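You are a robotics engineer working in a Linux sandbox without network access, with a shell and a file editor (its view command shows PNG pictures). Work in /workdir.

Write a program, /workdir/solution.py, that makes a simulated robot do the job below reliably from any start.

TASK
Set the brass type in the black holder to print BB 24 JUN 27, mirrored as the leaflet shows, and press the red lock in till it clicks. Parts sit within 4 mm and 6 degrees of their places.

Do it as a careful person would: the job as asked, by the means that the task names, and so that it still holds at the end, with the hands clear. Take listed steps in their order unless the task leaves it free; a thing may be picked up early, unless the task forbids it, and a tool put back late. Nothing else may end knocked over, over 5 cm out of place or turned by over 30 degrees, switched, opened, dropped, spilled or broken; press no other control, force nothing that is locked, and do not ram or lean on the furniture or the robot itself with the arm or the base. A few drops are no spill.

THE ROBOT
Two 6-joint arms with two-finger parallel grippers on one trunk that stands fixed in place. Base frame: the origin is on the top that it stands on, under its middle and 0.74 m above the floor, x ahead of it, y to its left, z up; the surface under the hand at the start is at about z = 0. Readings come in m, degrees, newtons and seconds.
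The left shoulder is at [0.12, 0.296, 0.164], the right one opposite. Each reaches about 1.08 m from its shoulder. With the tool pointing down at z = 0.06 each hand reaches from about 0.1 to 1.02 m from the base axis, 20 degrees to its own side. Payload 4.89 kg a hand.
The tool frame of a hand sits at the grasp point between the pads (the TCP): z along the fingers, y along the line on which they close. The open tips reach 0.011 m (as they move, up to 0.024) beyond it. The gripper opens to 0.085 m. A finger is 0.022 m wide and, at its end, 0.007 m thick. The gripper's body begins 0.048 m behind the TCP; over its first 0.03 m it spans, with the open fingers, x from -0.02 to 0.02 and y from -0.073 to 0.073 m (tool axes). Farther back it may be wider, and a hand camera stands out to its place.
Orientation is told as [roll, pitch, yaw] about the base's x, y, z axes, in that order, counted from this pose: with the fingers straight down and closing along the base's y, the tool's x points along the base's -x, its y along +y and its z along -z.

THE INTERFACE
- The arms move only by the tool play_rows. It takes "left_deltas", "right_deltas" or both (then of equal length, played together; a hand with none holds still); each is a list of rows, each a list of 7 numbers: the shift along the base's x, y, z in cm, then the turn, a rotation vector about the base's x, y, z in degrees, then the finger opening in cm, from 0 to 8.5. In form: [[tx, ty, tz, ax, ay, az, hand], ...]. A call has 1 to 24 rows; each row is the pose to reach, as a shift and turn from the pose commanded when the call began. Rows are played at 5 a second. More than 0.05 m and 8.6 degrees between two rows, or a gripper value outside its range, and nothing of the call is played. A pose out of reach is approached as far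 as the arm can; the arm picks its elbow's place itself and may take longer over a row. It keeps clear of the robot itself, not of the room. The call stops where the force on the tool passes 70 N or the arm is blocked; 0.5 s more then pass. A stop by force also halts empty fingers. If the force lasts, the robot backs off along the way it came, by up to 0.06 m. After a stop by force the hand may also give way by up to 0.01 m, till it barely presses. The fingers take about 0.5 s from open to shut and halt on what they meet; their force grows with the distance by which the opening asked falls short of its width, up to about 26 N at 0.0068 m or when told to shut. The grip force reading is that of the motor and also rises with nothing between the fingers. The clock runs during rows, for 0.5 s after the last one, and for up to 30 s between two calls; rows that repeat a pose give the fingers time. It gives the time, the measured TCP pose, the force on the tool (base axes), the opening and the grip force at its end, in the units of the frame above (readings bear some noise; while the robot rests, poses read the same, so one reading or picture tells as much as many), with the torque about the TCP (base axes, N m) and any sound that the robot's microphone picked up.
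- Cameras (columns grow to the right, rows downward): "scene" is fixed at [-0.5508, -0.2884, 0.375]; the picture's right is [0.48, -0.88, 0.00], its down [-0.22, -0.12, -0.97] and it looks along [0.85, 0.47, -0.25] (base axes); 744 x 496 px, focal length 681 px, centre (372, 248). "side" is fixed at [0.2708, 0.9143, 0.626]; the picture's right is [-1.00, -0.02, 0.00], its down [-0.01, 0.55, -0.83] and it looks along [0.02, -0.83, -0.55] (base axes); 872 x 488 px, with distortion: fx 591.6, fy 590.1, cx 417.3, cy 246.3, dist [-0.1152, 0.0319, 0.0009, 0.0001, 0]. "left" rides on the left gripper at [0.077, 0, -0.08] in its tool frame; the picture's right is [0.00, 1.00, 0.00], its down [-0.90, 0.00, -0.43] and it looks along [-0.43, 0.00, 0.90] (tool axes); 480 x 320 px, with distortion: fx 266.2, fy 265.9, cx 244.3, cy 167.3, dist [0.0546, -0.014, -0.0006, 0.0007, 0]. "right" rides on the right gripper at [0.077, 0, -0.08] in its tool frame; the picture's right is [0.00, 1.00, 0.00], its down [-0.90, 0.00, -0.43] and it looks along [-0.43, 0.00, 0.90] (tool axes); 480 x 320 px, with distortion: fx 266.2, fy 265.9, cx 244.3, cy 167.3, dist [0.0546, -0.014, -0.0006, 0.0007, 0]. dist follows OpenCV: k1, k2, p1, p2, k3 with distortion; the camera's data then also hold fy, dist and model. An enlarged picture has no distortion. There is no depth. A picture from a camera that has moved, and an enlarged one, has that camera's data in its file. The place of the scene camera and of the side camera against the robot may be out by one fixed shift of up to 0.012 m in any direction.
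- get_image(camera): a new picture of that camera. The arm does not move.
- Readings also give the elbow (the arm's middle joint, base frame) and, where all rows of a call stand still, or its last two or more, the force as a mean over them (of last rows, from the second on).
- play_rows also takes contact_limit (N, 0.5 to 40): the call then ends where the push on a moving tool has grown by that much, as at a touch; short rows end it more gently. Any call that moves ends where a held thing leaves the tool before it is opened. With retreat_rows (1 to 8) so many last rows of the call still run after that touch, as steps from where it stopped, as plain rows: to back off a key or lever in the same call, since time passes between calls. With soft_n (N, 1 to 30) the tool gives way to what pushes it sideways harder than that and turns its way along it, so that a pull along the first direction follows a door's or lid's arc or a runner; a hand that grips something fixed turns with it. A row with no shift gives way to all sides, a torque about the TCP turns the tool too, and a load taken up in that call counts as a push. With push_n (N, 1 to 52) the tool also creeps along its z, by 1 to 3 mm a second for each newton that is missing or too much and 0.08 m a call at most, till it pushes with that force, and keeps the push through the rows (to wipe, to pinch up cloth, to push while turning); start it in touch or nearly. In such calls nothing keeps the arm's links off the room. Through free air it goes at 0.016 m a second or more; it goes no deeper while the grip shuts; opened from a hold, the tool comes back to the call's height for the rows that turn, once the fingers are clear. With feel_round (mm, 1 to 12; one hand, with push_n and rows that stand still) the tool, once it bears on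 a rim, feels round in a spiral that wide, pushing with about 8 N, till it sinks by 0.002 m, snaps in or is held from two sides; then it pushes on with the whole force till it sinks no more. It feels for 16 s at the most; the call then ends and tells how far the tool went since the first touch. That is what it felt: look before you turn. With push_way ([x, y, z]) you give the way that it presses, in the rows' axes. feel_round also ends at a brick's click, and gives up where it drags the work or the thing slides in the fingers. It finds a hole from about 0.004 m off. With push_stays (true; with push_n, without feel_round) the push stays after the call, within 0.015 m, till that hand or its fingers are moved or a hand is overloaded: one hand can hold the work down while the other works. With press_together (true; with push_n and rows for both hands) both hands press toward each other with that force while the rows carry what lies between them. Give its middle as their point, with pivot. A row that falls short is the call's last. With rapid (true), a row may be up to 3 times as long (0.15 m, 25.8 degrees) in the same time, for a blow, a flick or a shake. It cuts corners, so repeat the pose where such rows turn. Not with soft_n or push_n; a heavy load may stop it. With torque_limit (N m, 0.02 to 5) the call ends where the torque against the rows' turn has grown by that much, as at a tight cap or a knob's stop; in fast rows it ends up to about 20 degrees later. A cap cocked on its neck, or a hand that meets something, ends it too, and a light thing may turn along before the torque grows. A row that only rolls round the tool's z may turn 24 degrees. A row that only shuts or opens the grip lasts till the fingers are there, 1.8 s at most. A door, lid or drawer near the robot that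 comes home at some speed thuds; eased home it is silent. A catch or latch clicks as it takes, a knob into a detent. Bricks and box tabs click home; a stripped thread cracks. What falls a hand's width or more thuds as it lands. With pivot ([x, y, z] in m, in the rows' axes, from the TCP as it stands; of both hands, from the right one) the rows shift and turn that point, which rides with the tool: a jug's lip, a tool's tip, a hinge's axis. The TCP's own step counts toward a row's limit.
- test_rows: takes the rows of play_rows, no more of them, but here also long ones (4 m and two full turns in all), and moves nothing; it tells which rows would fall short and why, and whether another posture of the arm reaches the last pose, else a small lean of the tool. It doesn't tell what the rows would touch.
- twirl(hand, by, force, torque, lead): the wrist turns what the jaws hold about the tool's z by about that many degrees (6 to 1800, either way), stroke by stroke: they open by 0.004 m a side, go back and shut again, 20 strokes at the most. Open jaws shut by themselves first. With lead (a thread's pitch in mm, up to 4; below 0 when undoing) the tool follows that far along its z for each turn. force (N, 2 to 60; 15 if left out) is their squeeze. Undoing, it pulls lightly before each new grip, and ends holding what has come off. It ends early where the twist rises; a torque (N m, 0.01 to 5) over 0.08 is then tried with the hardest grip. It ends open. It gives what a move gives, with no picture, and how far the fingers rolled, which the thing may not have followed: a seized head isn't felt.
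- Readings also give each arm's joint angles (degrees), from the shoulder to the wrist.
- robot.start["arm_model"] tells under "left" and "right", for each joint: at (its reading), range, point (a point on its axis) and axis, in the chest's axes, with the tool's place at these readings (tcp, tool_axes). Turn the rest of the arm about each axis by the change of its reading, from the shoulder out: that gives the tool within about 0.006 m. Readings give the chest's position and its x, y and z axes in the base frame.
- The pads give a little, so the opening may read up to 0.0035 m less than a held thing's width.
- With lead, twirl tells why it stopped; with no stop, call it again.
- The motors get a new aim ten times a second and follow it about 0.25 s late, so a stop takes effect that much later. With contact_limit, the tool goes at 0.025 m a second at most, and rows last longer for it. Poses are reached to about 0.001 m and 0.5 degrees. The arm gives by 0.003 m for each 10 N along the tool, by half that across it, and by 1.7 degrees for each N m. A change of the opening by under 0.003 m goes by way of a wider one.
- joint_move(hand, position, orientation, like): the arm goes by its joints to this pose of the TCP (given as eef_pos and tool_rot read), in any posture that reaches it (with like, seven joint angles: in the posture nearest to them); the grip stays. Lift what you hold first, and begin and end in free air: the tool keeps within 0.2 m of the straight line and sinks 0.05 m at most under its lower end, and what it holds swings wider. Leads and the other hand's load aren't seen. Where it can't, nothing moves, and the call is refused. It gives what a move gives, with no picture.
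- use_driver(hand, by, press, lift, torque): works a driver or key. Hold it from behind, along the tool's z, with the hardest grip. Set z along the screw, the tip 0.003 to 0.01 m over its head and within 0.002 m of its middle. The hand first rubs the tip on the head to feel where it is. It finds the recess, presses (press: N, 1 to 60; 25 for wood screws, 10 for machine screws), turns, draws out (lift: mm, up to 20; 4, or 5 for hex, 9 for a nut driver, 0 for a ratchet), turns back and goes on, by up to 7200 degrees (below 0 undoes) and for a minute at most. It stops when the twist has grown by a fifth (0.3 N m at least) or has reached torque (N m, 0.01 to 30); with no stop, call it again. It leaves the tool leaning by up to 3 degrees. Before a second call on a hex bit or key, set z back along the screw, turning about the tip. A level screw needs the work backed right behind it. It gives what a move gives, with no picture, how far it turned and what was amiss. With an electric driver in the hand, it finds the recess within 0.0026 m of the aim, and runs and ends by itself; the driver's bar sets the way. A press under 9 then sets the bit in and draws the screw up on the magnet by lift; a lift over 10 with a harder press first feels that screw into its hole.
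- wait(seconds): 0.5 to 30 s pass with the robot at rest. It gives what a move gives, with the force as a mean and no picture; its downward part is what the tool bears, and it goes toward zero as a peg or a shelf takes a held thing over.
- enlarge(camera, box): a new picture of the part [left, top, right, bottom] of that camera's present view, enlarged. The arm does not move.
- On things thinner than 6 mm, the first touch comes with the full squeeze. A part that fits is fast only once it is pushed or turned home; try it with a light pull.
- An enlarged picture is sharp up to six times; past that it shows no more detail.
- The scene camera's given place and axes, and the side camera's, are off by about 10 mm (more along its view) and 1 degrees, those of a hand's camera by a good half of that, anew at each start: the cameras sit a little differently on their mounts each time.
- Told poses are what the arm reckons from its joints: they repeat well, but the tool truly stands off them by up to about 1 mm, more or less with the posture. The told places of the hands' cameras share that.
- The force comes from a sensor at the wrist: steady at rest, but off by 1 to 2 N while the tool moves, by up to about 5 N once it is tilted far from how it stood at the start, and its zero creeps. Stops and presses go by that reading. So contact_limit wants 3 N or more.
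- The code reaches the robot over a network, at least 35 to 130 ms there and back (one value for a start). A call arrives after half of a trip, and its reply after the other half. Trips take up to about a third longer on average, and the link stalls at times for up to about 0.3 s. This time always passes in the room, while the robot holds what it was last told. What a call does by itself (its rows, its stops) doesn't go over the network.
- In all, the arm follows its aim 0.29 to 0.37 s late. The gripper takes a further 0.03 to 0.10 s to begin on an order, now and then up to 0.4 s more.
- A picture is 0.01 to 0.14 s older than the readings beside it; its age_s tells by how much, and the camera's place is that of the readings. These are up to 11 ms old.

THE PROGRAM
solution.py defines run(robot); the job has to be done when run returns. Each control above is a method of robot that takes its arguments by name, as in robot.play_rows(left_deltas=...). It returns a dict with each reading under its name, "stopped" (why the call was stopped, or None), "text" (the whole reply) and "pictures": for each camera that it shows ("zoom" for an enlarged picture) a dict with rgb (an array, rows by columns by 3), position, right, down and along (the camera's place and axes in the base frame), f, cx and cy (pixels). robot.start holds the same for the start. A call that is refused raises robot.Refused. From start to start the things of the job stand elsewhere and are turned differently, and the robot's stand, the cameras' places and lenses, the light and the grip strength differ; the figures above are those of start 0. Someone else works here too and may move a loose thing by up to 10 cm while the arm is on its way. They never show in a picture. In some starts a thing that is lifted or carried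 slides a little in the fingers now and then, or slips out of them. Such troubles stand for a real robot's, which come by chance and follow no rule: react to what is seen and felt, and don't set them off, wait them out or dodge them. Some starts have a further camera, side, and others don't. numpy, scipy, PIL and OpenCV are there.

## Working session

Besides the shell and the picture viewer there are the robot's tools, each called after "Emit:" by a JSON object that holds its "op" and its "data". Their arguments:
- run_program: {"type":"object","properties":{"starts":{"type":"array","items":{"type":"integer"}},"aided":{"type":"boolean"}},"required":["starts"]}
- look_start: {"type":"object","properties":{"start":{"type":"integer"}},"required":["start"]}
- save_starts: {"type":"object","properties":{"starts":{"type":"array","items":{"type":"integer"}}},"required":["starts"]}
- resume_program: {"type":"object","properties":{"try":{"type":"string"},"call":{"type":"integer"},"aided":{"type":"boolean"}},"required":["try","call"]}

Start 0 reads:
time: 0.0
left_eef_pos: [0.4763, 0.4709, 0.3469]
left_tool_rot: [-0.1, 0.1, 0.0]
left_wrist_force: [0.0, 0.0, 0.0]
left_ft_torque: [0.0, 0.0, 0.0]
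left_opening: 0.0853
left_gripper_force: 0.1
left_joint angles: [-25.6, -12.8, 0.0, 101.2, 88.3, 90.0, -25.7]
left_elbow: [-0.0219, 0.3728, 0.5791]
right_eef_pos: [0.4744, -0.0206, 0.2843]
right_tool_rot: [0.0, 0.0, 0.0]
right_wrist_force: [0.0, 0.0, 0.0]
right_ft_torque: [0.0, 0.0, 0.0]
right_opening: 0.0853
right_gripper_force: 0.2
right_joint angles: [30.5, 9.7, 0.0, 88.6, 98.3, 90.0, 30.5]
right_elbow: [0.1181, -0.3781, 0.583]
chest position: [-0.0, -0.0002, 0.1641]
chest axes: [[1.0, -0.0002, 0.0], [0.0002, 1.0, 0.0], [0.0, 0.0, 1.0]]
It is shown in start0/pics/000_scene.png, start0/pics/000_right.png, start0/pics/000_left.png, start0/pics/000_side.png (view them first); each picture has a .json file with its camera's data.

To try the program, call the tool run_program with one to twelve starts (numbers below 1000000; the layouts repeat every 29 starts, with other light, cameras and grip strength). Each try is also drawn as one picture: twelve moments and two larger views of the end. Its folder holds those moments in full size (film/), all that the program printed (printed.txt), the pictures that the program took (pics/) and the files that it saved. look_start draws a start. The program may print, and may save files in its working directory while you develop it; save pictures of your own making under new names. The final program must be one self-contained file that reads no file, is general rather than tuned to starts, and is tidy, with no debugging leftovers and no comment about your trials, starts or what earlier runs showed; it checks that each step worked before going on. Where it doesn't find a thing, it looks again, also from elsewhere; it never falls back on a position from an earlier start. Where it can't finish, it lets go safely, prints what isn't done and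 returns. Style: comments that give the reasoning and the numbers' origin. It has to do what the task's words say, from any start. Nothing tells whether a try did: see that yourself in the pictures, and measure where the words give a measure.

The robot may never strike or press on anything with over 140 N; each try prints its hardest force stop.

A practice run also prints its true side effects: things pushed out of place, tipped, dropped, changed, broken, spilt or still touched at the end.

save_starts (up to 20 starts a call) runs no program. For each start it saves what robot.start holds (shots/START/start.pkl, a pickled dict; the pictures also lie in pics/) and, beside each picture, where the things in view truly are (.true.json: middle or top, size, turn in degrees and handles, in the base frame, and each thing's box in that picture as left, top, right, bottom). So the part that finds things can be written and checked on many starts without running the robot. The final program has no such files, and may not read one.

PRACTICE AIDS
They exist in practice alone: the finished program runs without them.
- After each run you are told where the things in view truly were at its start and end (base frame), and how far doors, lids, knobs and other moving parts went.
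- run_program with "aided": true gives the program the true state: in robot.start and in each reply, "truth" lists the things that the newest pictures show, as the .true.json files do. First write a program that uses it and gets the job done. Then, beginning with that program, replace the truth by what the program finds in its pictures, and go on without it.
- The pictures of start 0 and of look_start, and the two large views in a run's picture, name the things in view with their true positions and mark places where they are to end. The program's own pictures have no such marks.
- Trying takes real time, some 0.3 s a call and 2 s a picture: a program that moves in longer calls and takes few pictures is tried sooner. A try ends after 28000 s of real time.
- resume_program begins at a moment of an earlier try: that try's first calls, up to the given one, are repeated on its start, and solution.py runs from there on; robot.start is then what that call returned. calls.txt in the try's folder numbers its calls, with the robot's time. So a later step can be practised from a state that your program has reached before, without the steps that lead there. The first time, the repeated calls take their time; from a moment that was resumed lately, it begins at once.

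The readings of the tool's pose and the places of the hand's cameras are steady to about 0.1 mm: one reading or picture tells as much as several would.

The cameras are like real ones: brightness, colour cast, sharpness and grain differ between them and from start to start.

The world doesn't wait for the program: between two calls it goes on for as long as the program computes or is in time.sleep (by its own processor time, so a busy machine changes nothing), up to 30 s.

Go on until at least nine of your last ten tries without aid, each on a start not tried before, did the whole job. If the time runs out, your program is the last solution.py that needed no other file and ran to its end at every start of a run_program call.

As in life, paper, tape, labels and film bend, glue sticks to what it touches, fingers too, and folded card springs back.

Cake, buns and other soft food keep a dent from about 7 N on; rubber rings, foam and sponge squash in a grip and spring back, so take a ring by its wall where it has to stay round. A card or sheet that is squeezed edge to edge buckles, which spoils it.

```bash
cd /workdir; ls -laR . | head -50; for f in start0/pics/*.json; do echo $f; cat $f; echo; done; nproc; free -g; python3 -V
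```

```text
.:
total 16
drwxr-xr-x  4 agent agent 4096 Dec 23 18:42 .
drwxr-xr-x 22 root  root  4096 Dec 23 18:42 ..
drwxr-xr-x  2 agent agent 4096 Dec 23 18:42 pics
drwxr-xr-x  3 agent agent 4096 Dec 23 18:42 start0

./pics:
total 8
drwxr-xr-x 2 agent agent 4096 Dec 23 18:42 .
drwxr-xr-x 4 agent agent 4096 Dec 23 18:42 ..

./start0:
total 12
drwxr-xr-x 3 agent agent 4096 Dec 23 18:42 .
drwxr-xr-x 4 agent agent 4096 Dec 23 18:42 ..
drwxr-xr-x 2 agent agent 4096 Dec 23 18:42 pics

./start0/pics:
total 1608
drwxr-xr-x 2 agent agent   4096 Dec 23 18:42 .
drwxr-xr-x 3 agent agent   4096 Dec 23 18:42 ..
-rw-r--r-- 1 agent agent    274 Jan  1  1970 000_left.json
-rw-r--r-- 1 agent agent 178942 Jan  1  1970 000_left.png
-rw-r--r-- 1 agent agent    275 Jan  1  1970 000_right.json
-rw-r--r-- 1 agent agent 224669 Jan  1  1970 000_right.png
-rw-r--r-- 1 agent agent    198 Jan  1  1970 000_scene.json
-rw-r--r-- 1 agent agent 614979 Jan  1  1970 000_scene.png
-rw-r--r-- 1 agent agent    272 Jan  1  1970 000_side.json
-rw-r--r-- 1 agent agent 596755 Jan  1  1970 000_side.png
start0/pics/000_left.json
{"position": [0.4002, 0.4697, 0.4268], "right": [0.0007, 1.0, 0.0002], "down": [0.9041, -0.0007, 0.4274], "along": [0.4274, -0.0001, -0.9041], "f": 266.2, "cx": 244.3, "cy": 167.3, "fy": 265.9, "dist": [0.0546, -0.014, -0.0006, 0.0007, 0], "model": "radial", "age_s": 0.031}
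start0/pics/000_right.json
{"position": [0.3968, -0.0214, 0.3644], "right": [-0.0001, 1.0, 0.0016], "down": [0.9032, -0.0006, 0.4292], "along": [0.4292, 0.0016, -0.9032], "f": 266.2, "cx": 244.3, "cy": 167.3, "fy": 265.9, "dist": [0.0546, -0.014, -0.0006, 0.0007, 0], "model": "radial", "age_s": 0.041}
start0/pics/000_scene.json
{"position": [-0.5508, -0.2884, 0.375], "right": [0.4823, -0.876, 0.0], "down": [-0.2156, -0.1187, -0.9692], "along": [0.8491, 0.4675, -0.2461], "f": 681.4, "cx": 372.0, "cy": 248.0, "age_s": 0.097}
start0/pics/000_side.json
{"position": [0.2708, 0.9143, 0.626], "right": [-0.9998, -0.0205, 0.0], "down": [-0.0113, 0.5532, -0.833], "along": [0.017, -0.8328, -0.5533], "f": 591.6, "cx": 417.3, "cy": 246.3, "fy": 590.1, "dist": [-0.1152, 0.0319, 0.0009, 0.0001, 0], "model": "radial", "age_s": 0.1}
2
               total        used        free      shared  buff/cache   available
Mem:               3           0           3           0           0           3
Swap:              0           0           0
Python 3.13.15
```

View /workdir/start0/pics/000_scene.png

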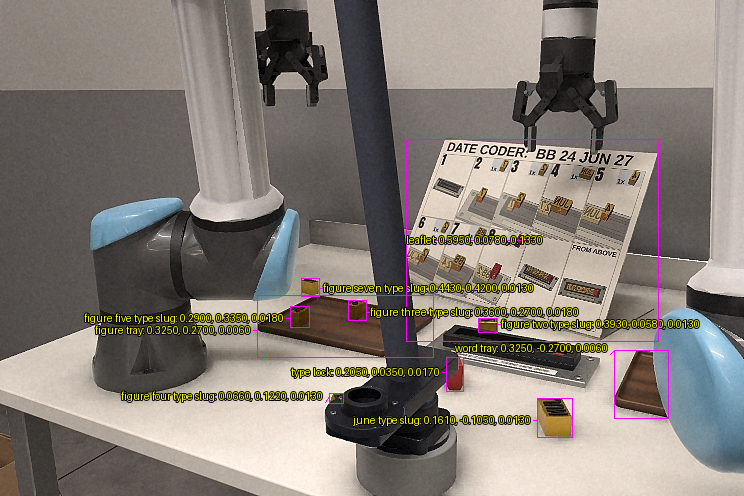

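View /workdir/start0/pics/000_right.png

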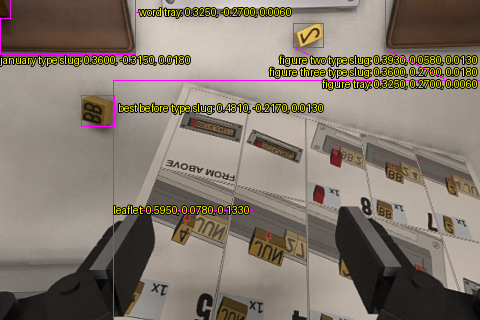

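View /workdir/start0/pics/000_left.png

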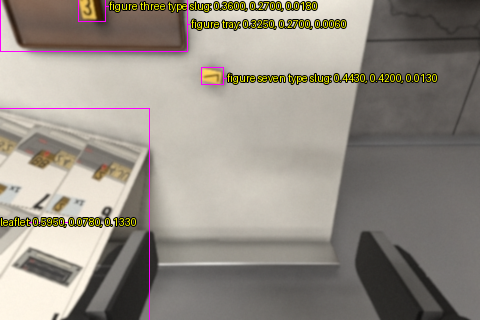

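View /workdir/start0/pics/000_side.png

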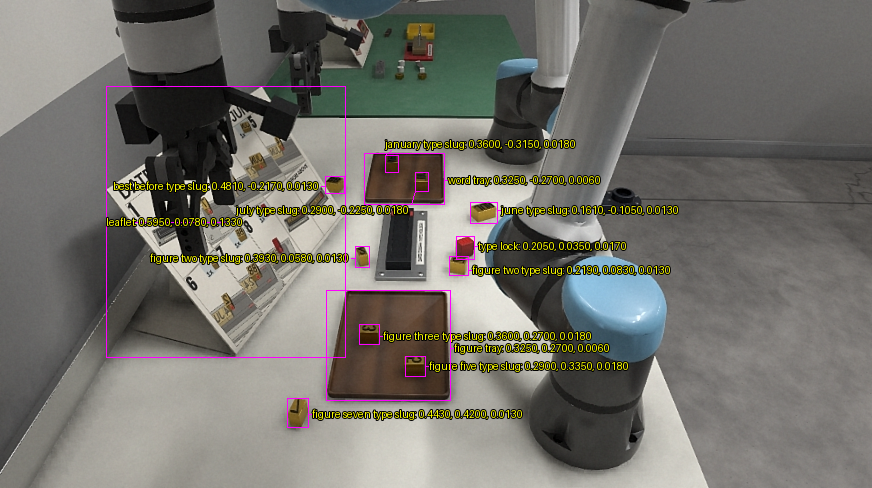

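Emit:
{"op": "save_starts", "data": {"starts": [0,1,2,3,4,5,6,7,8,9,10,11,12,13,14,15,16,17,18,19]}}

```text
shots/0: start.pkl, pics/000_scene.true.json, pics/000_right.true.json, pics/000_left.true.json, pics/000_side.true.json
shots/1: start.pkl, pics/000_scene.true.json, pics/000_right.true.json, pics/000_left.true.json, pics/000_side.true.json
shots/2: start.pkl, pics/000_scene.true.json, pics/000_right.true.json, pics/000_left.true.json, pics/000_side.true.json
shots/3: start.pkl, pics/000_scene.true.json, pics/000_right.true.json, pics/000_left.true.json, pics/000_side.true.json
shots/4: start.pkl, pics/000_scene.true.json, pics/000_right.true.json, pics/000_left.true.json, pics/000_side.true.json
shots/5: start.pkl, pics/000_scene.true.json, pics/000_right.true.json, pics/000_left.true.json, pics/000_side.true.json
shots/6: start.pkl, pics/000_scene.true.json, pics/000_right.true.json, pics/000_left.true.json, pics/000_side.true.json
shots/7: start.pkl, pics/000_scene.true.json, pics/000_right.true.json, pics/000_left.true.json, pics/000_side.true.json
shots/8: start.pkl, pics/000_scene.true.json, pics/000_right.true.json, pics/000_left.true.json, pics/000_side.true.json
shots/9: start.pkl, pics/000_scene.true.json, pics/000_right.true.json, pics/000_left.true.json, pics/000_side.true.json
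shots/10: start.pkl, pics/000_scene.true.json, pics/000_right.true.json, pics/000_left.true.json, pics/000_side.true.json
shots/11: start.pkl, pics/000_scene.true.json, pics/000_right.true.json, pics/000_left.true.json, pics/000_side.true.json
shots/12: start.pkl, pics/000_scene.true.json, pics/000_right.true.json, pics/000_left.true.json, pics/000_side.true.json
shots/13: start.pkl, pics/000_scene.true.json, pics/000_right.true.json, pics/000_left.true.json, pics/000_side.true.json
shots/14: start.pkl, pics/000_scene.true.json, pics/000_right.true.json, pics/000_left.true.json, pics/000_side.true.json
shots/15: start.pkl, pics/000_scene.true.json, pics/000_right.true.json, pics/000_left.true.json, pics/000_side.true.json
shots/16: start.pkl, pics/000_scene.true.json, pics/000_right.true.json, pics/000_left.true.json, pics/000_side.true.json
shots/17: start.pkl, pics/000_scene.true.json, pics/000_right.true.json, pics/000_left.true.json, pics/000_side.true.json
shots/18: start.pkl, pics/000_scene.true.json, pics/000_right.true.json, pics/000_left.true.json, pics/000_side.true.json
shots/19: start.pkl, pics/000_scene.true.json, pics/000_right.true.json, pics/000_left.true.json, pics/000_side.true.json
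```

```bash
cd /workdir; ls -R shots | head -40; cat shots/0/pics/*scene*.true.json
```

```text
shots:
0
1
10
11
12
13
14
15
16
17
18
19
2
3
4
5
6
7
8
9

shots/0:
pics
start.pkl

shots/0/pics:
000_left.json
000_left.png
000_left.true.json
000_right.json
000_right.png
000_right.true.json
000_scene.json
000_scene.png
000_scene.true.json
000_side.json
000_side.png
000_side.true.json

{"time_s": 0.0, "things": [{"name": "figure seven type slug", "centre": [0.443, 0.42, 0.013], "size": [0.016, 0.028, 0.026], "yaw": -11.0, "tilt": 0, "foot_top_z": [0.0, 0.026], "box": [301, 278, 319, 296]}, {"name": "figure two type slug", "centre": [0.393, 0.058, 0.013], "size": [0.016, 0.028, 0.026], "yaw": 21.0, "tilt": 0, "foot_top_z": [0.0, 0.026], "box": [478, 318, 497, 332]}, {"name": "june type slug", "centre": [0.161, -0.105, 0.013], "size": [0.044, 0.028, 0.026], "yaw": 28.0, "tilt": 0, "foot_top_z": [0.0, 0.026], "box": [537, 398, 572, 437]}, {"name": "figure four type slug", "centre": [0.066, 0.122, 0.013], "size": [0.016, 0.028, 0.026], "yaw": 112.0, "tilt": 0, "foot_top_z": [0.0, 0.026], "box": [329, 393, 343, 403]}, {"name": "figure two type slug", "centre": [0.219, 0.083, 0.013], "size": [0.016, 0.028, 0.026], "yaw": -107.0, "tilt": 0, "foot_top_z": [0.0, 0.026]}, {"name": "best before type slug", "centre": [0.481, -0.217, 0.013], "size": [0.03, 0.028, 0.026], "yaw": -19.0, "tilt": 0, "foot_top_z": [0.0, 0.026]}, {"name": "type lock", "centre": [0.205, 0.035, 0.017], "size": [0.02, 0.028, 0.034], "yaw": -59.0, "tilt": 0, "foot_top_z": [0.0, 0.034], "box": [446, 357, 463, 391]}, {"name": "leaflet", "centre": [0.595, 0.078, 0.133], "size": [0.42, 0.193, 0.265], "yaw": -106.0, "tilt": 0, "foot_top_z": [0.0, 0.265], "box": [406, 139, 658, 341]}, {"name": "july type slug", "centre":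 [0.29, -0.225, 0.018], "size": [0.044, 0.028, 0.026], "yaw": -88.0, "tilt": 0, "foot_top_z": [0.005, 0.031]}, {"name": "figure five type slug", "centre": [0.29, 0.335, 0.018], "size": [0.016, 0.028, 0.026], "yaw": -88.0, "tilt": 0, "foot_top_z": [0.005, 0.031], "box": [290, 306, 309, 327]}, {"name": "figure three type slug", "centre": [0.36, 0.27, 0.018], "size": [0.016, 0.028, 0.026], "yaw": -92.0, "tilt": 0, "foot_top_z": [0.005, 0.031], "box": [348, 300, 366, 320]}, {"name": "word tray", "centre": [0.325, -0.27, 0.006], "size": [0.23, 0.17, 0.012], "yaw": -90.0, "tilt": 0, "foot_top_z": [0.0, 0.012], "box": [614, 350, 668, 418]}, {"name": "january type slug", "centre": [0.36, -0.315, 0.018], "size": [0.044, 0.028, 0.026], "yaw": -87.0, "tilt": 0, "foot_top_z": [0.005, 0.031]}, {"name": "figure tray", "centre": [0.325, 0.27, 0.006], "size": [0.23, 0.17, 0.012], "yaw": -90.0, "tilt": 0, "foot_top_z": [0.0, 0.012], "box": [257, 295, 433, 357]}]}
```

Emit:
{"op": "save_starts", "data": {"starts": [20,21,22,23,24,25,26,27,28]}}

```text
shots/20: start.pkl, pics/000_scene.true.json, pics/000_right.true.json, pics/000_left.true.json, pics/000_side.true.json
shots/21: start.pkl, pics/000_scene.true.json, pics/000_right.true.json, pics/000_left.true.json, pics/000_side.true.json
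shots/22: start.pkl, pics/000_scene.true.json, pics/000_right.true.json, pics/000_left.true.json, pics/000_side.true.json
shots/23: start.pkl, pics/000_scene.true.json, pics/000_right.true.json, pics/000_left.true.json, pics/000_side.true.json
shots/24: start.pkl, pics/000_scene.true.json, pics/000_right.true.json, pics/000_left.true.json, pics/000_side.true.json
shots/25: start.pkl, pics/000_scene.true.json, pics/000_right.true.json, pics/000_left.true.json, pics/000_side.true.json
shots/26: start.pkl, pics/000_scene.true.json, pics/000_right.true.json, pics/000_left.true.json, pics/000_side.true.json
shots/27: start.pkl, pics/000_scene.true.json, pics/000_right.true.json, pics/000_left.true.json, pics/000_side.true.json
shots/28: start.pkl, pics/000_scene.true.json, pics/000_right.true.json, pics/000_left.true.json, pics/000_side.true.json
```

```bash
cd /workdir; cat > dump.py <<'E'
import json,glob,pickle,sys
for s in range(29):
    th={}
    for f in sorted(glob.glob(f'shots/{s}/pics/*.true.json')):
        for t in json.load(open(f))['things']:
            th[(t['name'],tuple(t['centre']))]=t
    st=pickle.load(open(f'shots/{s}/start.pkl','rb'))
    print('==',s,list(st['pictures']),st['left_eef_pos'],st['right_eef_pos'],st['chest position'] if 'chest position' in st else '')
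    for k,t in sorted(th.items()):
        print('   ',t['name'].replace(' type slug','').replace('figure ',''),t['centre'],t['yaw'],t['tilt'] if t['tilt'] else '',{a:b for a,b in t.items() if a not in('name','centre','yaw','tilt','size','box','foot_top_z')} or '')
E
python3 dump.py | head -150; python3 -c "
import pickle
st=pickle.load(open('shots/0/start.pkl','rb'))
for k,v in st.items():
    if k!='pictures': print(k,':',v)
print({k:list(v) for k,v in st['pictures'].items()})
"
```

```text
== 0 ['scene', 'right', 'left', 'side'] [0.4763, 0.4709, 0.3469] [0.4744, -0.0206, 0.2843] [-0.0, -0.0002, 0.1641]
    best before [0.481, -0.217, 0.013] -19.0  
    five [0.29, 0.335, 0.018] -88.0  
    four [0.066, 0.122, 0.013] 112.0  
    seven [0.443, 0.42, 0.013] -11.0  
    three [0.36, 0.27, 0.018] -92.0  
    tray [0.325, 0.27, 0.006] -90.0  
    two [0.219, 0.083, 0.013] -107.0  
    two [0.393, 0.058, 0.013] 21.0  
    january [0.36, -0.315, 0.018] -87.0  
    july [0.29, -0.225, 0.018] -88.0  
    june [0.161, -0.105, 0.013] 28.0  
    leaflet [0.595, 0.078, 0.133] -106.0  
    type lock [0.205, 0.035, 0.017] -59.0  
    word tray [0.325, -0.27, 0.006] -90.0  
== 1 ['scene', 'right', 'left', 'side'] [0.6444, 0.0662, 0.2599] [0.5722, -0.4336, 0.3121] [0.0001, -0.0, 0.1641]
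    best before [0.358, -0.073, 0.013] -122.0  
    four [0.083, 0.117, 0.013] -155.0  
    seven [0.371, -0.13, 0.013] -165.0  
    three [0.31, 0.22, 0.018] -92.0  
    two [0.14, 0.105, 0.013] 155.0  
    two [0.365, 0.002, 0.013] 76.0  
    january [0.31, -0.365, 0.018] -87.0  
    june [0.109, -0.048, 0.013] 132.0  
    leaflet [0.511, 0.065, 0.133] -93.0  
    type lock [0.074, -0.115, 0.017] 1.0  
    word tray [0.275, -0.32, 0.006] -90.0  
== 2 ['scene', 'right', 'left', 'side'] [0.4652, 0.3136, 0.321] [0.5996, -0.053, 0.2473] [0.0, -0.0002, 0.164]
    best before [0.215, -0.165, 0.013] 174.0  
    five [0.343, 0.424, 0.018] -84.0  
    four [0.184, 0.334, 0.013] -158.0  
    seven [0.211, 0.143, 0.013] 18.0  
    three [0.418, 0.365, 0.018] -88.0  
    tray [0.383, 0.362, 0.006] -86.0  
    two [0.387, 0.31, 0.018] 131.0  
    two [0.416, 0.144, 0.013] -109.0  
    january [0.418, -0.2, 0.018] -76.0  
    july [0.332, -0.125, 0.018] -77.0  
    june [0.332, -0.201, 0.018] 87.0  
    leaflet [0.632, 0.1, 0.133] -82.0  
    type lock [0.429, 0.027, 0.017] -137.0  
    word tray [0.375, -0.163, 0.006] -79.0  
== 3 ['scene', 'right', 'left', 'side'] [0.5332, 0.4007, 0.3157] [0.4746, 0.0008, 0.2529] [-0.0001, -0.0, 0.164]
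    best before [0.099, -0.2, 0.013] 47.0  
    five [0.257, 0.433, 0.018] -110.0  
    four [0.191, 0.287, 0.018] 148.0  
    seven [0.442, 0.348, 0.013] -152.0  
    three [0.297, 0.347, 0.018] -114.0  
    tray [0.264, 0.36, 0.006] -112.0  
    two [0.196, 0.041, 0.013] -180.0  
    two [0.435, 0.135, 0.013] -97.0  
    january [0.36, -0.215, 0.018] -87.0  
    july [0.29, -0.125, 0.018] -88.0  
    june [0.443, 0.054, 0.013] 53.0  
    leaflet [0.607, 0.2, 0.133] -95.0  
    type lock [0.144, 0.001, 0.017] -174.0  
    word tray [0.325, -0.17, 0.006] -90.0  
== 4 ['scene', 'right', 'left', 'side'] [0.5434, 0.1398, 0.289] [0.6647, -0.3442, 0.3045] [-0.0001, 0.0001, 0.1639]
    best before [0.094, -0.174, 0.013] -117.0  
    five [0.296, 0.32, 0.018] -89.0  
    four [0.397, 0.06, 0.013] 131.0  
    seven [0.338, 0.103, 0.013] -142.0  
    three [0.364, 0.253, 0.018] -93.0  
    tray [0.329, 0.254, 0.006] -91.0  
    two [0.083, -0.044, 0.013] -96.0  
    two [0.385, 0.206, 0.018] -54.0  
    january [0.36, -0.365, 0.018] -87.0  
    june [0.187, -0.069, 0.013] -83.0  
    leaflet [0.555, -0.109, 0.133] -97.0  
    type lock [0.137, -0.027, 0.017] 22.0  
== 5 ['scene', 'right', 'left', 'side'] [0.5462, 0.1293, 0.3305] [0.5025, -0.342, 0.3407] [-0.0, 0.0, 0.1639]
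    best before [0.445, -0.175, 0.013] 133.0  
    four [0.437, 0.077, 0.013] 153.0  
    seven [0.149, -0.048, 0.013] -86.0  
    three [0.36, 0.32, 0.018] -92.0  
    tray [0.325, 0.32, 0.006] -90.0  
    two [0.209, 0.01, 0.013] -175.0  
    two [0.434, -0.029, 0.013] 80.0  
    january [0.36, -0.265, 0.018] -87.0  
    july [0.29, -0.175, 0.018] -88.0  
    june [0.165, -0.182, 0.013] 135.0  
    leaflet [0.602, 0.068, 0.133] -97.0  
    type lock [0.14, 0.072, 0.017] 63.0  
    word tray [0.325, -0.22, 0.006] -90.0  
== 6 ['scene', 'right', 'left', 'side'] [0.5483, 0.1176, 0.2753] [0.5603, -0.3656, 0.2897] [0.0001, -0.0001, 0.1639]
    best before [0.186, 0.032, 0.013] -177.0  
    five [0.29, 0.235, 0.018] -88.0  
    four [0.209, -0.136, 0.013] -154.0  
    seven [0.539, 0.083, 0.013] -114.0  
    three [0.36, 0.17, 0.018] -92.0  
    tray [0.325, 0.17, 0.006] -90.0  
    two [0.191, 0.085, 0.013] 142.0  
    two [0.369, 0.097, 0.018] -86.0  
    january [0.36, -0.415, 0.018] -87.0  
    july [0.29, -0.325, 0.018] -88.0  
    june [0.083, -0.142, 0.013] -26.0  
    leaflet [0.594, -0.221, 0.133] -82.0  
    type lock [0.258, -0.128, 0.017] -110.0  
    word tray [0.325, -0.37, 0.006] -90.0  
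== 7 ['scene', 'right', 'left', 'side'] [0.5999, 0.1182, 0.2566] [0.5187, -0.3092, 0.3494] [0.0002, 0.0001, 0.164]
    best before [0.245, -0.357, 0.013] 151.0  
    five [0.29, 0.335, 0.018] -88.0  
    four [0.157, -0.026, 0.013] -9.0  
    seven [0.22, -0.093, 0.013] -74.0  
    three [0.36, 0.27, 0.018] -92.0  
    tray [0.325, 0.27, 0.006] -90.0  
    two [0.422, -0.054, 0.013] -117.0  
    two [0.485, 0.383, 0.013] -132.0  
    january [0.386, -0.329, 0.018] -67.0  
    july [0.289, -0.269, 0.018] -68.0  
    june [0.107, -0.069, 0.013] -72.0  
    leaflet [0.596, 0.103, 0.133] -78.0  
    type lock [0.422, 0.047, 0.017] -132.0  
    word tray [0.338, -0.299, 0.006] -70.0  
== 8 ['scene', 'right', 'left', 'side'] [0.4371, 0.4204, 0.3154] [0.4745, 0.002, 0.2764] [0.0, 0.0001, 0.164]
    best before [0.17, -0.326, 0.013] 73.0  
    five [0.29, 0.435, 0.018] -88.0  
    four [0.404, 0.153, 0.013] -105.0  
    seven [0.461, 0.352, 0.013] -26.0  
    three [0.36, 0.37, 0.018] -92.0  
    tray [0.325, 0.37, 0.006] -90.0  
    two [0.137, 0.241, 0.013] 128.0  
    two [0.211, 0.035, 0.013] -126.0  
    january [0.36, -0.215, 0.018] -87.0  
    july [0.29, -0.125, 0.018] -88.0  
    june [0.42, 0.085, 0.013] -156.0  
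    leaflet [0.607, 0.168, 0.133] -96.0  
    type lock [0.138, -0.122, 0.017] -11.0  
    word tray [0.325, -0.17, 0.006] -90.0  
== 9 ['scene', 'right', 'left', 'side'] [0.4994, 0.3305, 0.2579] [0.5427, -0.1434, 0.3334] [0.0001, 0.0, 0.1641]
    best before [0.433, -0.121, 0.013] -40.0  
    five [0.197, 0.381, 0.018] -88.0  
    four [0.064, 0.108, 0.013] -171.0  
    seven [0.43, 0.213, 0.013] 103.0  
    three [0.267, 0.316, 0.018] -92.0  
    tray [0.232, 0.316, 0.006] -90.0  
    two [0.164, 0.084, 0.013] 108.0  
    two [0.269, 0.368, 0.018] -131.0  
    january [0.31, -0.315, 0.018] -87.0  
    july [0.24, -0.225, 0.018] -88.0  
    june [0.039, -0.136, 0.013] 45.0  
    leaflet [0.595, 0.017, 0.133] -89.0  
    type lock [0.132, -0.064, 0.017] 107.0  
    word tray [0.275, -0.27, 0.006] -90.0  
== 10 ['scene', 'right', 'left', 'side'] [0.6391, 0.103, 0.2693] [0.5247, -0.4502, 0.3173] [0.0, 0.0001, 0.164]
    best before [0.21, -0.267, 0.013] 46.0  
    five [0.323, 0.231, 0.018] -92.0  
    four [0.296, 0.149, 0.018] -34.0  
    seven [0.219, -0.09, 0.013] 159.0  
    three [0.388, 0.161, 0.018] -96.0  
stopped : None
text : time: 0.0
left_eef_pos: [0.4763, 0.4709, 0.3469]
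left_tool_rot: [-0.1, 0.1, 0.0]
left_wrist_force: [0.0, 0.0, 0.0]
left_ft_torque: [0.0, 0.0, 0.0]
left_opening: 0.0853
left_gripper_force: 0.1
left_joint angles: [-25.6, -12.8, 0.0, 101.2, 88.3, 90.0, -25.7]
left_elbow: [-0.0219, 0.3728, 0.5791]
right_eef_pos: [0.4744, -0.0206, 0.2843]
right_tool_rot: [0.0, 0.0, 0.0]
right_wrist_force: [0.0, 0.0, 0.0]
right_ft_torque: [0.0, 0.0, 0.0]
right_opening: 0.0853
right_gripper_force: 0.2
right_joint angles: [30.5, 9.7, 0.0, 88.6, 98.3, 90.0, 30.5]
right_elbow: [0.1181, -0.3781, 0.583]
chest position: [-0.0, -0.0002, 0.1641]
chest axes: [[1.0, -0.0002, 0.0], [0.0002, 1.0, 0.0], [0.0, 0.0, 1.0]]
time : 0.0
left_eef_pos : [0.4763, 0.4709, 0.3469]
left_tool_rot : [-0.1, 0.1, 0.0]
left_wrist_force : [0.0, 0.0, 0.0]
left_ft_torque : [0.0, 0.0, 0.0]
left_opening : 0.0853
left_gripper_force : 0.1
left_joint angles : [-25.6, -12.8, 0.0, 101.2, 88.3, 90.0, -25.7]
left_elbow : [-0.0219, 0.3728, 0.5791]
right_eef_pos : [0.4744, -0.0206, 0.2843]
right_tool_rot : [0.0, 0.0, 0.0]
right_wrist_force : [0.0, 0.0, 0.0]
right_ft_torque : [0.0, 0.0, 0.0]
right_opening : 0.0853
right_gripper_force : 0.2
right_joint angles : [30.5, 9.7, 0.0, 88.6, 98.3, 90.0, 30.5]
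right_elbow : [0.1181, -0.3781, 0.583]
chest position : [-0.0, -0.0002, 0.1641]
chest axes : [[1.0, -0.0002, 0.0], [0.0002, 1.0, 0.0], [0.0, 0.0, 1.0]]
arm_model : {'left': {'at': [-25.63, -12.77, 0.0, 101.23, 88.3, 89.99, -25.66], 'range': [[-170.0, 170.0], [-95.0, 112.0], [0.0, 0.0], [2.0, 164.0], [-66.0, 273.0], [-170.0, 170.0], [-175.0, 175.0]], 'point': [[0.06, 0.42, 0.0], [0.1197, 0.2956, 0.0], [0.1197, 0.2956, 0.0], [-0.0217, 0.3731, 0.4145], [0.3316, 0.5425, 0.4251], [0.3865, 0.428, 0.4251], [0.4765, 0.4712, 0.3248]], 'axis': [[0.0, 0.0, -1.0], [-0.4325, 0.9016, 0.0], [0.0, 0.0, 0.0], [-0.4325, 0.9016, 0.0], [0.4325, -0.9016, 0.0], [0.9016, 0.4325, -0.0027], [0.0024, 0.0013, 1.0]], 'slides': [False, False, False, False, False, False, False], 'tcp': [0.4761, 0.471, 0.1827], 'tool_axes': [[-1.0, 0.0005, 0.0024], [0.0005, 1.0, -0.0013], [-0.0024, -0.0013, -1.0]]}, 'right': {'at': [30.49, 9.74, 0.0, 88.56, 98.29, 89.98, 30.47], 'range': [[-170.0, 170.0], [-95.0, 112.0], [0.0, 0.0], [2.0, 164.0], [-66.0, 273.0], [-170.0, 170.0], [-175.0, 175.0]], 'point': [[0.06, -0.42, 0.0], [-0.01, -0.3011, 0.0], [-0.01, -0.3011, 0.0], [0.1184, -0.3775, 0.4189], [0.4526, -0.1807, 0.3624], [0.3882, -0.0712, 0.3624], [0.4743, -0.0205, 0.2623]], 'axis': [[0.0, 0.0, 1.0], [-0.5074, 0.8617, 0.0], [0.0, 0.0, 0.0], [-0.5074, 0.8617, 0.0], [0.5074, -0.8617, 0.0], [-0.8617, -0.5074, 0.0001], [-0.0002, 0.0002, -1.0]], 'slides': [False, False, False, False, False, False, False], 'tcp': [0.4743, -0.0204, 0.1203], 'tool_axes': [[-1.0, -0.0003, 0.0002], [-0.0003, 1.0, 0.0002], [-0.0002, 0.0002, -1.0]]}}
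{'scene': ['position', 'right', 'down', 'along', 'f', 'cx', 'cy', 'age_s', 'rgb'], 'right': ['position', 'right', 'down', 'along', 'f', 'cx', 'cy', 'fy', 'dist', 'model', 'age_s', 'rgb'], 'left': ['position', 'right', 'down', 'along', 'f', 'cx', 'cy', 'fy', 'dist', 'model', 'age_s', 'rgb'], 'side': ['position', 'right', 'down', 'along', 'f', 'cx', 'cy', 'fy', 'dist', 'model', 'age_s', 'rgb']}Traceback (most recent call last):
  File "/workdir/dump.py", line 10, in <module>
    print('   ',t['name'].replace(' type slug','').replace('figure ',''),t['centre'],t['yaw'],t['tilt'] if t['tilt'] else '',{a:b for a,b in t.items() if a not in('name','centre','yaw','tilt','size','box','foot_top_z')} or '')
    ~~~~~^^^^^^^^^^^^^^^^^^^^^^^^^^^^^^^^^^^^^^^^^^^^^^^^^^^^^^^^^^^^^^^^^^^^^^^^^^^^^^^^^^^^^^^^^^^^^^^^^^^^^^^^^^^^^^^^^^^^^^^^^^^^^^^^^^^^^^^^^^^^^^^^^^^^^^^^^^^^^^^^^^^^^^^^^^^^^^^^^^^^^^^^^^^^^^^^^^^^^^^^^^^^^^^^^^^^^^^^^
BrokenPipeError: [Errno 32] Broken pipe
```

```bash
cd /workdir; cat > solution.py <<'E'
import numpy as np
from PIL import Image
def run(robot):
    print(robot.start.get('truth'))
    for i,box in enumerate([[405,135,660,340],[410,150,530,230],[520,150,660,245],[400,215,520,310],[510,225,640,335],[430,310,610,400]]):
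        r=robot.enlarge(camera='scene',box=box)
        print(r['text'])
        print({k:(v if k!='rgb' else v.shape) for k,v in r['pictures']['zoom'].items()})
    r=robot.enlarge(camera='side',box=[340,195,480,295])
    rows=[[-2*i,0.2*i,0,0,0,0,8.5] for i in range(1,13)]
    r=robot.play_rows(right_deltas=rows)
    print(r['text']); print(list(r['pictures']))
    r=robot.get_image(camera='right')
    r=robot.enlarge(camera='right',box=[120,40,360,200])
E
```

```text
(no output)
```

Emit:
{"op": "run_program", "data": {"starts": [0], "aided": true}}

```text
start 0: the program ran to its end; ended at 4 s after 10 calls; force stops 0; side effects: none; picture: runs/003_start0/film.png
truly, at the start (base frame, m): figure seven type slug middle [0.443, 0.42, 0.013], turned -11.0 degrees; figure two type slug middle [0.393, 0.058, 0.013], turned 21.0 degrees; june type slug middle [0.161, -0.105, 0.013], turned 28.0 degrees; figure four type slug middle [0.066, 0.122, 0.013], turned 112.0 degrees; figure two type slug middle [0.219, 0.083, 0.013], turned -107.0 degrees; best before type slug middle [0.481, -0.217, 0.013], turned -19.0 degrees; type lock middle [0.205, 0.035, 0.017], turned -59.0 degrees; leaflet middle [0.595, 0.078, 0.133], turned -106.0 degrees; july type slug middle [0.29, -0.225, 0.018], turned -88.0 degrees; figure five type slug middle [0.29, 0.335, 0.018], turned -88.0 degrees; figure three type slug middle [0.36, 0.27, 0.018], turned -92.0 degrees; word tray middle [0.325, -0.27, 0.006], turned -90.0 degrees; january type slug middle [0.36, -0.315, 0.018], turned -87.0 degrees; figure tray middle [0.325, 0.27, 0.006], turned -90.0 degrees
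truly, at the end (base frame, m): figure seven type slug middle [0.443, 0.42, 0.013], turned -11.0 degrees; figure two type slug middle [0.393, 0.058, 0.013], turned 21.0 degrees; june type slug middle [0.161, -0.105, 0.013], turned 28.0 degrees; figure four type slug middle [0.066, 0.122, 0.013], turned 112.0 degrees; figure two type slug middle [0.219, 0.083, 0.013], turned -107.0 degrees; best before type slug middle [0.481, -0.217, 0.013], turned -19.0 degrees; type lock middle [0.205, 0.035, 0.017], turned -59.0 degrees; july type slug middle [0.29, -0.225, 0.018], turned -88.0 degrees; figure three type slug middle [0.36, 0.27, 0.018], turned -92.0 degrees; figure tray middle [0.325, 0.27, 0.006], turned -90.0 degrees; word tray middle [0.325, -0.27, 0.006], turned -90.0 degrees; figure five type slug middle [0.29, 0.335, 0.018], turned -88.0 degrees; leaflet middle [0.595, 0.078, 0.133], turned -106.0 degrees; january type slug middle [0.36, -0.315, 0.018], turned -87.0 degrees
': array([ 0.4823, -0.876 ,  0.    ]), 'down': array([-0.2156, -0.1187, -0.9692]), 'along': array([ 0.8491,  0.4675, -0.2461]), 'f': 1648.6, 'cx': -16.3, 'cy': 273.4, 'age_s': 0.1, 'rgb': (496, 744, 3)}
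6.20 times; it has an f, cx and cy of its own
{'position': array([-0.5508, -0.2884,  0.375 ]), 'right': array([ 0.4823, -0.876 ,  0.    ]), 'down': array([-0.2156, -0.1187, -0.9692]), 'along': array([ 0.8491,  0.4675, -0.2461]), 'f': 4224.5, 'cx': -235.6, 'cy': 607.6, 'age_s': 0.094, 'rgb': (496, 744, 3)}
5.22 times; it has an f, cx and cy of its own
{'position': array([-0.5508, -0.2884,  0.375 ]), 'right': array([ 0.4823, -0.876 ,  0.    ]), 'down': array([-0.2156, -0.1187, -0.9692]), 'along': array([ 0.8491,  0.4675, -0.2461]), 'f': 3557.5, 'cx': -766.2, 'cy': 511.7, 'age_s': 0.087, 'rgb': (496, 744, 3)}
5.22 times; it has an f, cx and cy of its own
{'position': array([-0.5508, -0.2884,  0.375 ]), 'right': array([ 0.4823, -0.876 ,  0.    ]), 'down': array([-0.2156, -0.1187, -0.9692]), 'along': array([ 0.8491,  0.4675, -0.2461]), 'f': 3557.5, 'cx': -87.5, 'cy': 172.3, 'age_s': 0.09, 'rgb': (496, 744, 3)}
4.51 times; it has an f, cx and cy of its own
{'position': array([-0.5508, -0.2884,  0.375 ]), 'right': array([ 0.4823, -0.876 ,  0.    ]), 'down': array([-0.2156, -0.1187, -0.9692]), 'along': array([ 0.8491,  0.4675, -0.2461]), 'f': 3072.4, 'cx': -543.3, 'cy': 103.7, 'age_s': 0.084, 'rgb': (496, 744, 3)}
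4.13 times; it has an f, cx and cy of its own
{'position': array([-0.5508, -0.2884,  0.375 ]), 'right': array([ 0.4823, -0.876 ,  0.    ]), 'down': array([-0.2156, -0.1187, -0.9692]), 'along': array([ 0.8491,  0.4675, -0.2461]), 'f': 2816.3, 'cx': -239.7, 'cy': -194.3, 'age_s': 0.077, 'rgb': (496, 744, 3)}
time: 3.6
left_eef_pos: [0.4763, 0.4709, 0.3469]
left_tool_rot: [-0.1, 0.1, 0.0]
left_wrist_force: [0.0, 0.1, 0.0]
left_ft_torque: [0.0, 0.01, 0.01]
left_opening: 0.0853
left_gripper_force: 0.1
left_joint angles: [-25.6, -12.8, 0.0, 101.2, 88.3, 90.0, -25.6]
left_elbow: [-0.0219, 0.3728, 0.5791]
right_eef_pos: [0.2342, 0.0036, 0.284]
right_tool_rot: [0.0, -0.1, 0.0]
right_wrist_force: [0.3, 0.4, -0.2]
right_ft_torque: [-0.05, 0.05, -0.01]
right_opening: 0.0853
right_gripper_force: 0.0
right_joint angles: [50.6, -6.7, 0.0, 105.5, 98.9, 90.1, 50.7]
right_elbow: [0.0229, -0.4538, 0.586]
right joints allow a turn about the tool's z of: [120.0, -220.0]
chest position: [-0.0, -0.0002, 0.1641]
chest axes: [[1.0, 0.0, 0.0], [0.0, 1.0, 0.0], [0.0, 0.0, 1.0]]
[]
```

```bash
cd /workdir; ls -R runs/003_start0; cat runs/003_start0/calls.txt; head -c 1500 runs/003_start0/printed.txt
```

```text
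runs/003_start0:
calls.txt
film
film.png
pics
printed.txt
solution.py

runs/003_start0/film:
00_0s.png
01_0s.png
02_0s.png
03_0s.png
04_0s.png
05_0s.png
06_4s.png
07_4s.png
08_4s.png
09_4s.png
10_4s.png
11_4s.png

runs/003_start0/pics:
000_left.json
000_left.png
000_right.json
000_right.png
000_scene.json
000_scene.png
000_side.json
000_side.png
001_zoom.json
001_zoom.png
002_zoom.json
002_zoom.png
003_zoom.json
003_zoom.png
004_zoom.json
004_zoom.png
005_zoom.json
005_zoom.png
006_zoom.json
006_zoom.png
007_zoom.json
007_zoom.png
009_right.json
009_right.png
010_zoom.json
010_zoom.png
1 0.1 s enlarge
2 0.1 s enlarge
3 0.2 s enlarge
4 0.3 s enlarge
5 0.3 s enlarge
6 0.4 s enlarge
7 0.4 s enlarge
8 3.6 s play_rows
9 3.6 s get_image
10 3.7 s enlarge
[{'name': 'figure seven type slug', 'centre': [0.443, 0.42, 0.013], 'size': [0.016, 0.028, 0.026], 'yaw': -11.0, 'tilt': 0, 'foot_top_z': [0.0, 0.026]}, {'name': 'figure two type slug', 'centre': [0.393, 0.058, 0.013], 'size': [0.016, 0.028, 0.026], 'yaw': 21.0, 'tilt': 0, 'foot_top_z': [0.0, 0.026]}, {'name': 'june type slug', 'centre': [0.161, -0.105, 0.013], 'size': [0.044, 0.028, 0.026], 'yaw': 28.0, 'tilt': 0, 'foot_top_z': [0.0, 0.026]}, {'name': 'figure four type slug', 'centre': [0.066, 0.122, 0.013], 'size': [0.016, 0.028, 0.026], 'yaw': 112.0, 'tilt': 0, 'foot_top_z': [0.0, 0.026]}, {'name': 'figure two type slug', 'centre': [0.219, 0.083, 0.013], 'size': [0.016, 0.028, 0.026], 'yaw': -107.0, 'tilt': 0, 'foot_top_z': [0.0, 0.026]}, {'name': 'best before type slug', 'centre': [0.481, -0.217, 0.013], 'size': [0.03, 0.028, 0.026], 'yaw': -19.0, 'tilt': 0, 'foot_top_z': [0.0, 0.026]}, {'name': 'type lock', 'centre': [0.205, 0.035, 0.017], 'size': [0.02, 0.028, 0.034], 'yaw': -59.0, 'tilt': 0, 'foot_top_z': [0.0, 0.034]},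 {'name': 'leaflet', 'centre': [0.595, 0.078, 0.133], 'size': [0.42, 0.193, 0.265], 'yaw': -106.0, 'tilt': 0, 'foot_top_z': [0.0, 0.265]}, {'name': 'july type slug', 'centre': [0.29, -0.225, 0.018], 'size': [0.044, 0.028, 0.026], 'yaw': -88.0, 'tilt': 0, 'foot_top_z': [0.005, 0.031]}, {'name': 'figure five type slug', 'centre': [0.29, 0.335, 0.018], 'size': [0.016, 0.028, 0.026], 'yaw': -88.0, 'tilt': 0, 'foot_top_z': [0.005, 0.031]}, {'name': 'figure th
```

View /workdir/runs/003_start0/pics/001_zoom.png

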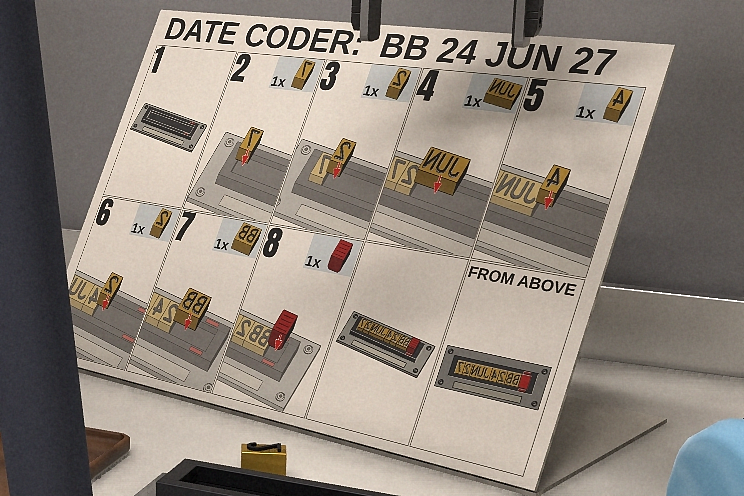

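View /workdir/runs/003_start0/pics/005_zoom.png

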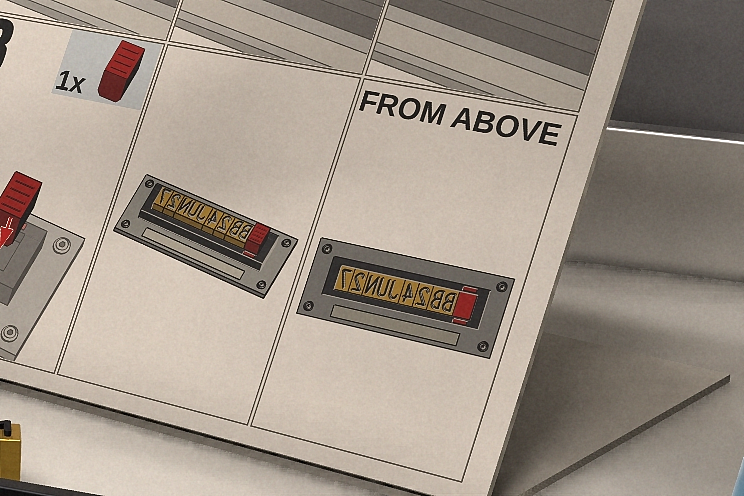

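View /workdir/runs/003_start0/pics/009_right.png

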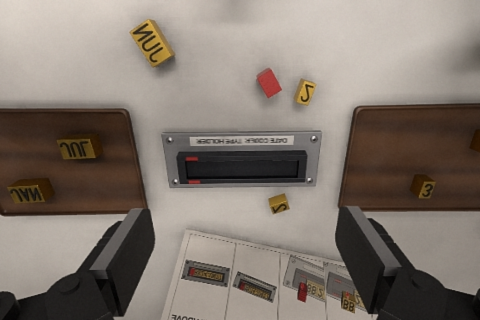

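View /workdir/runs/003_start0/pics/010_zoom.png

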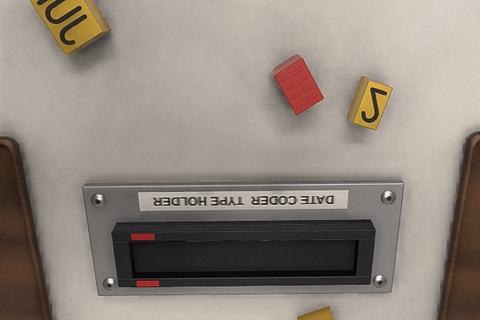

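View /workdir/runs/003_start0/film.png

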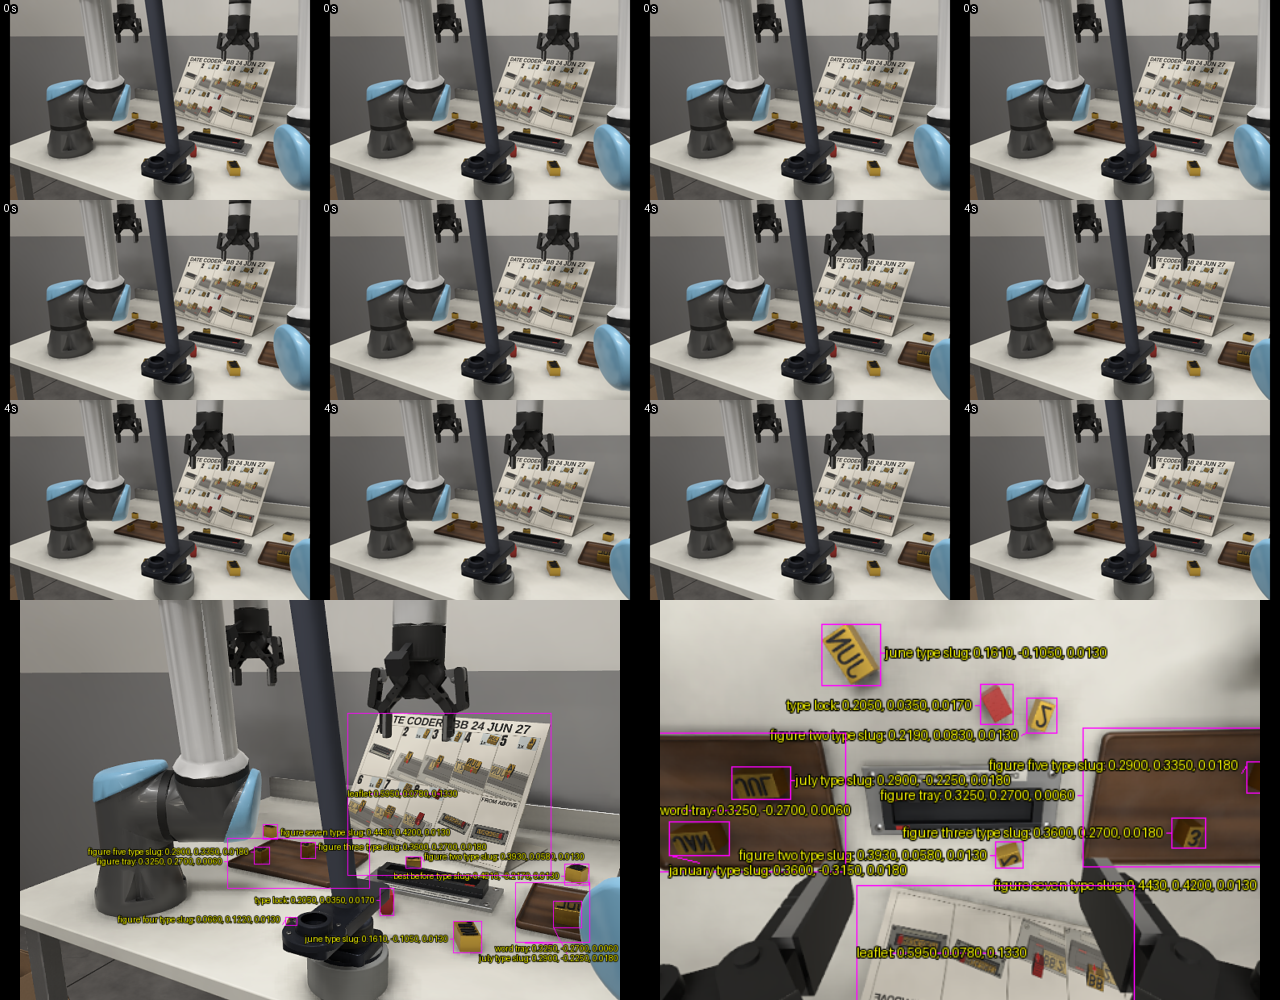

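```bash
cd /workdir; cat > sheet.py <<'E'
import sys,cv2,numpy as np
def sheet(files,out,cols,w=None):
    ims=[cv2.imread(f) for f in files]
    w=w or ims[0].shape[1]
    ims=[cv2.resize(i,(w,int(i.shape[0]*w/i.shape[1])),interpolation=cv2.INTER_AREA if i.shape[1]>w else cv2.INTER_CUBIC) for i in ims]
    h=max(i.shape[0] for i in ims)
    rows=(len(ims)+cols-1)//cols
    S=np.zeros((rows*h,cols*w,3),np.uint8)
    for k,i in enumerate(ims):
        cv2.putText(i,files[k].replace('/pics','').replace('.png','')[-26:],(3,12),0,0.4,(0,255,0),1)
        S[k//cols*h:k//cols*h+i.shape[0],k%cols*w:k%cols*w+w]=i
    cv2.imwrite(out,S)
if __name__=='__main__':
    sheet(sys.argv[4:],sys.argv[1],int(sys.argv[2]),int(sys.argv[3]))
E
python3 sheet.py /tmp/a.png 3 600 $(for i in 1 2 3 4 5 6 7 8 9 10 11 12; do echo shots/$i/pics/000_side.png; done); python3 sheet.py /tmp/b.png 3 600 $(for i in 1 2 3 4 5 6 7 8 9 ; do echo shots/$i/pics/000_scene.png; done)
python3 - <<'E'
import json,glob,pickle
import numpy as np
import matplotlib
E
```

```text
Traceback (most recent call last):
  File "<stdin>", line 3, in <module>
ModuleNotFoundError: No module named 'matplotlib'
```

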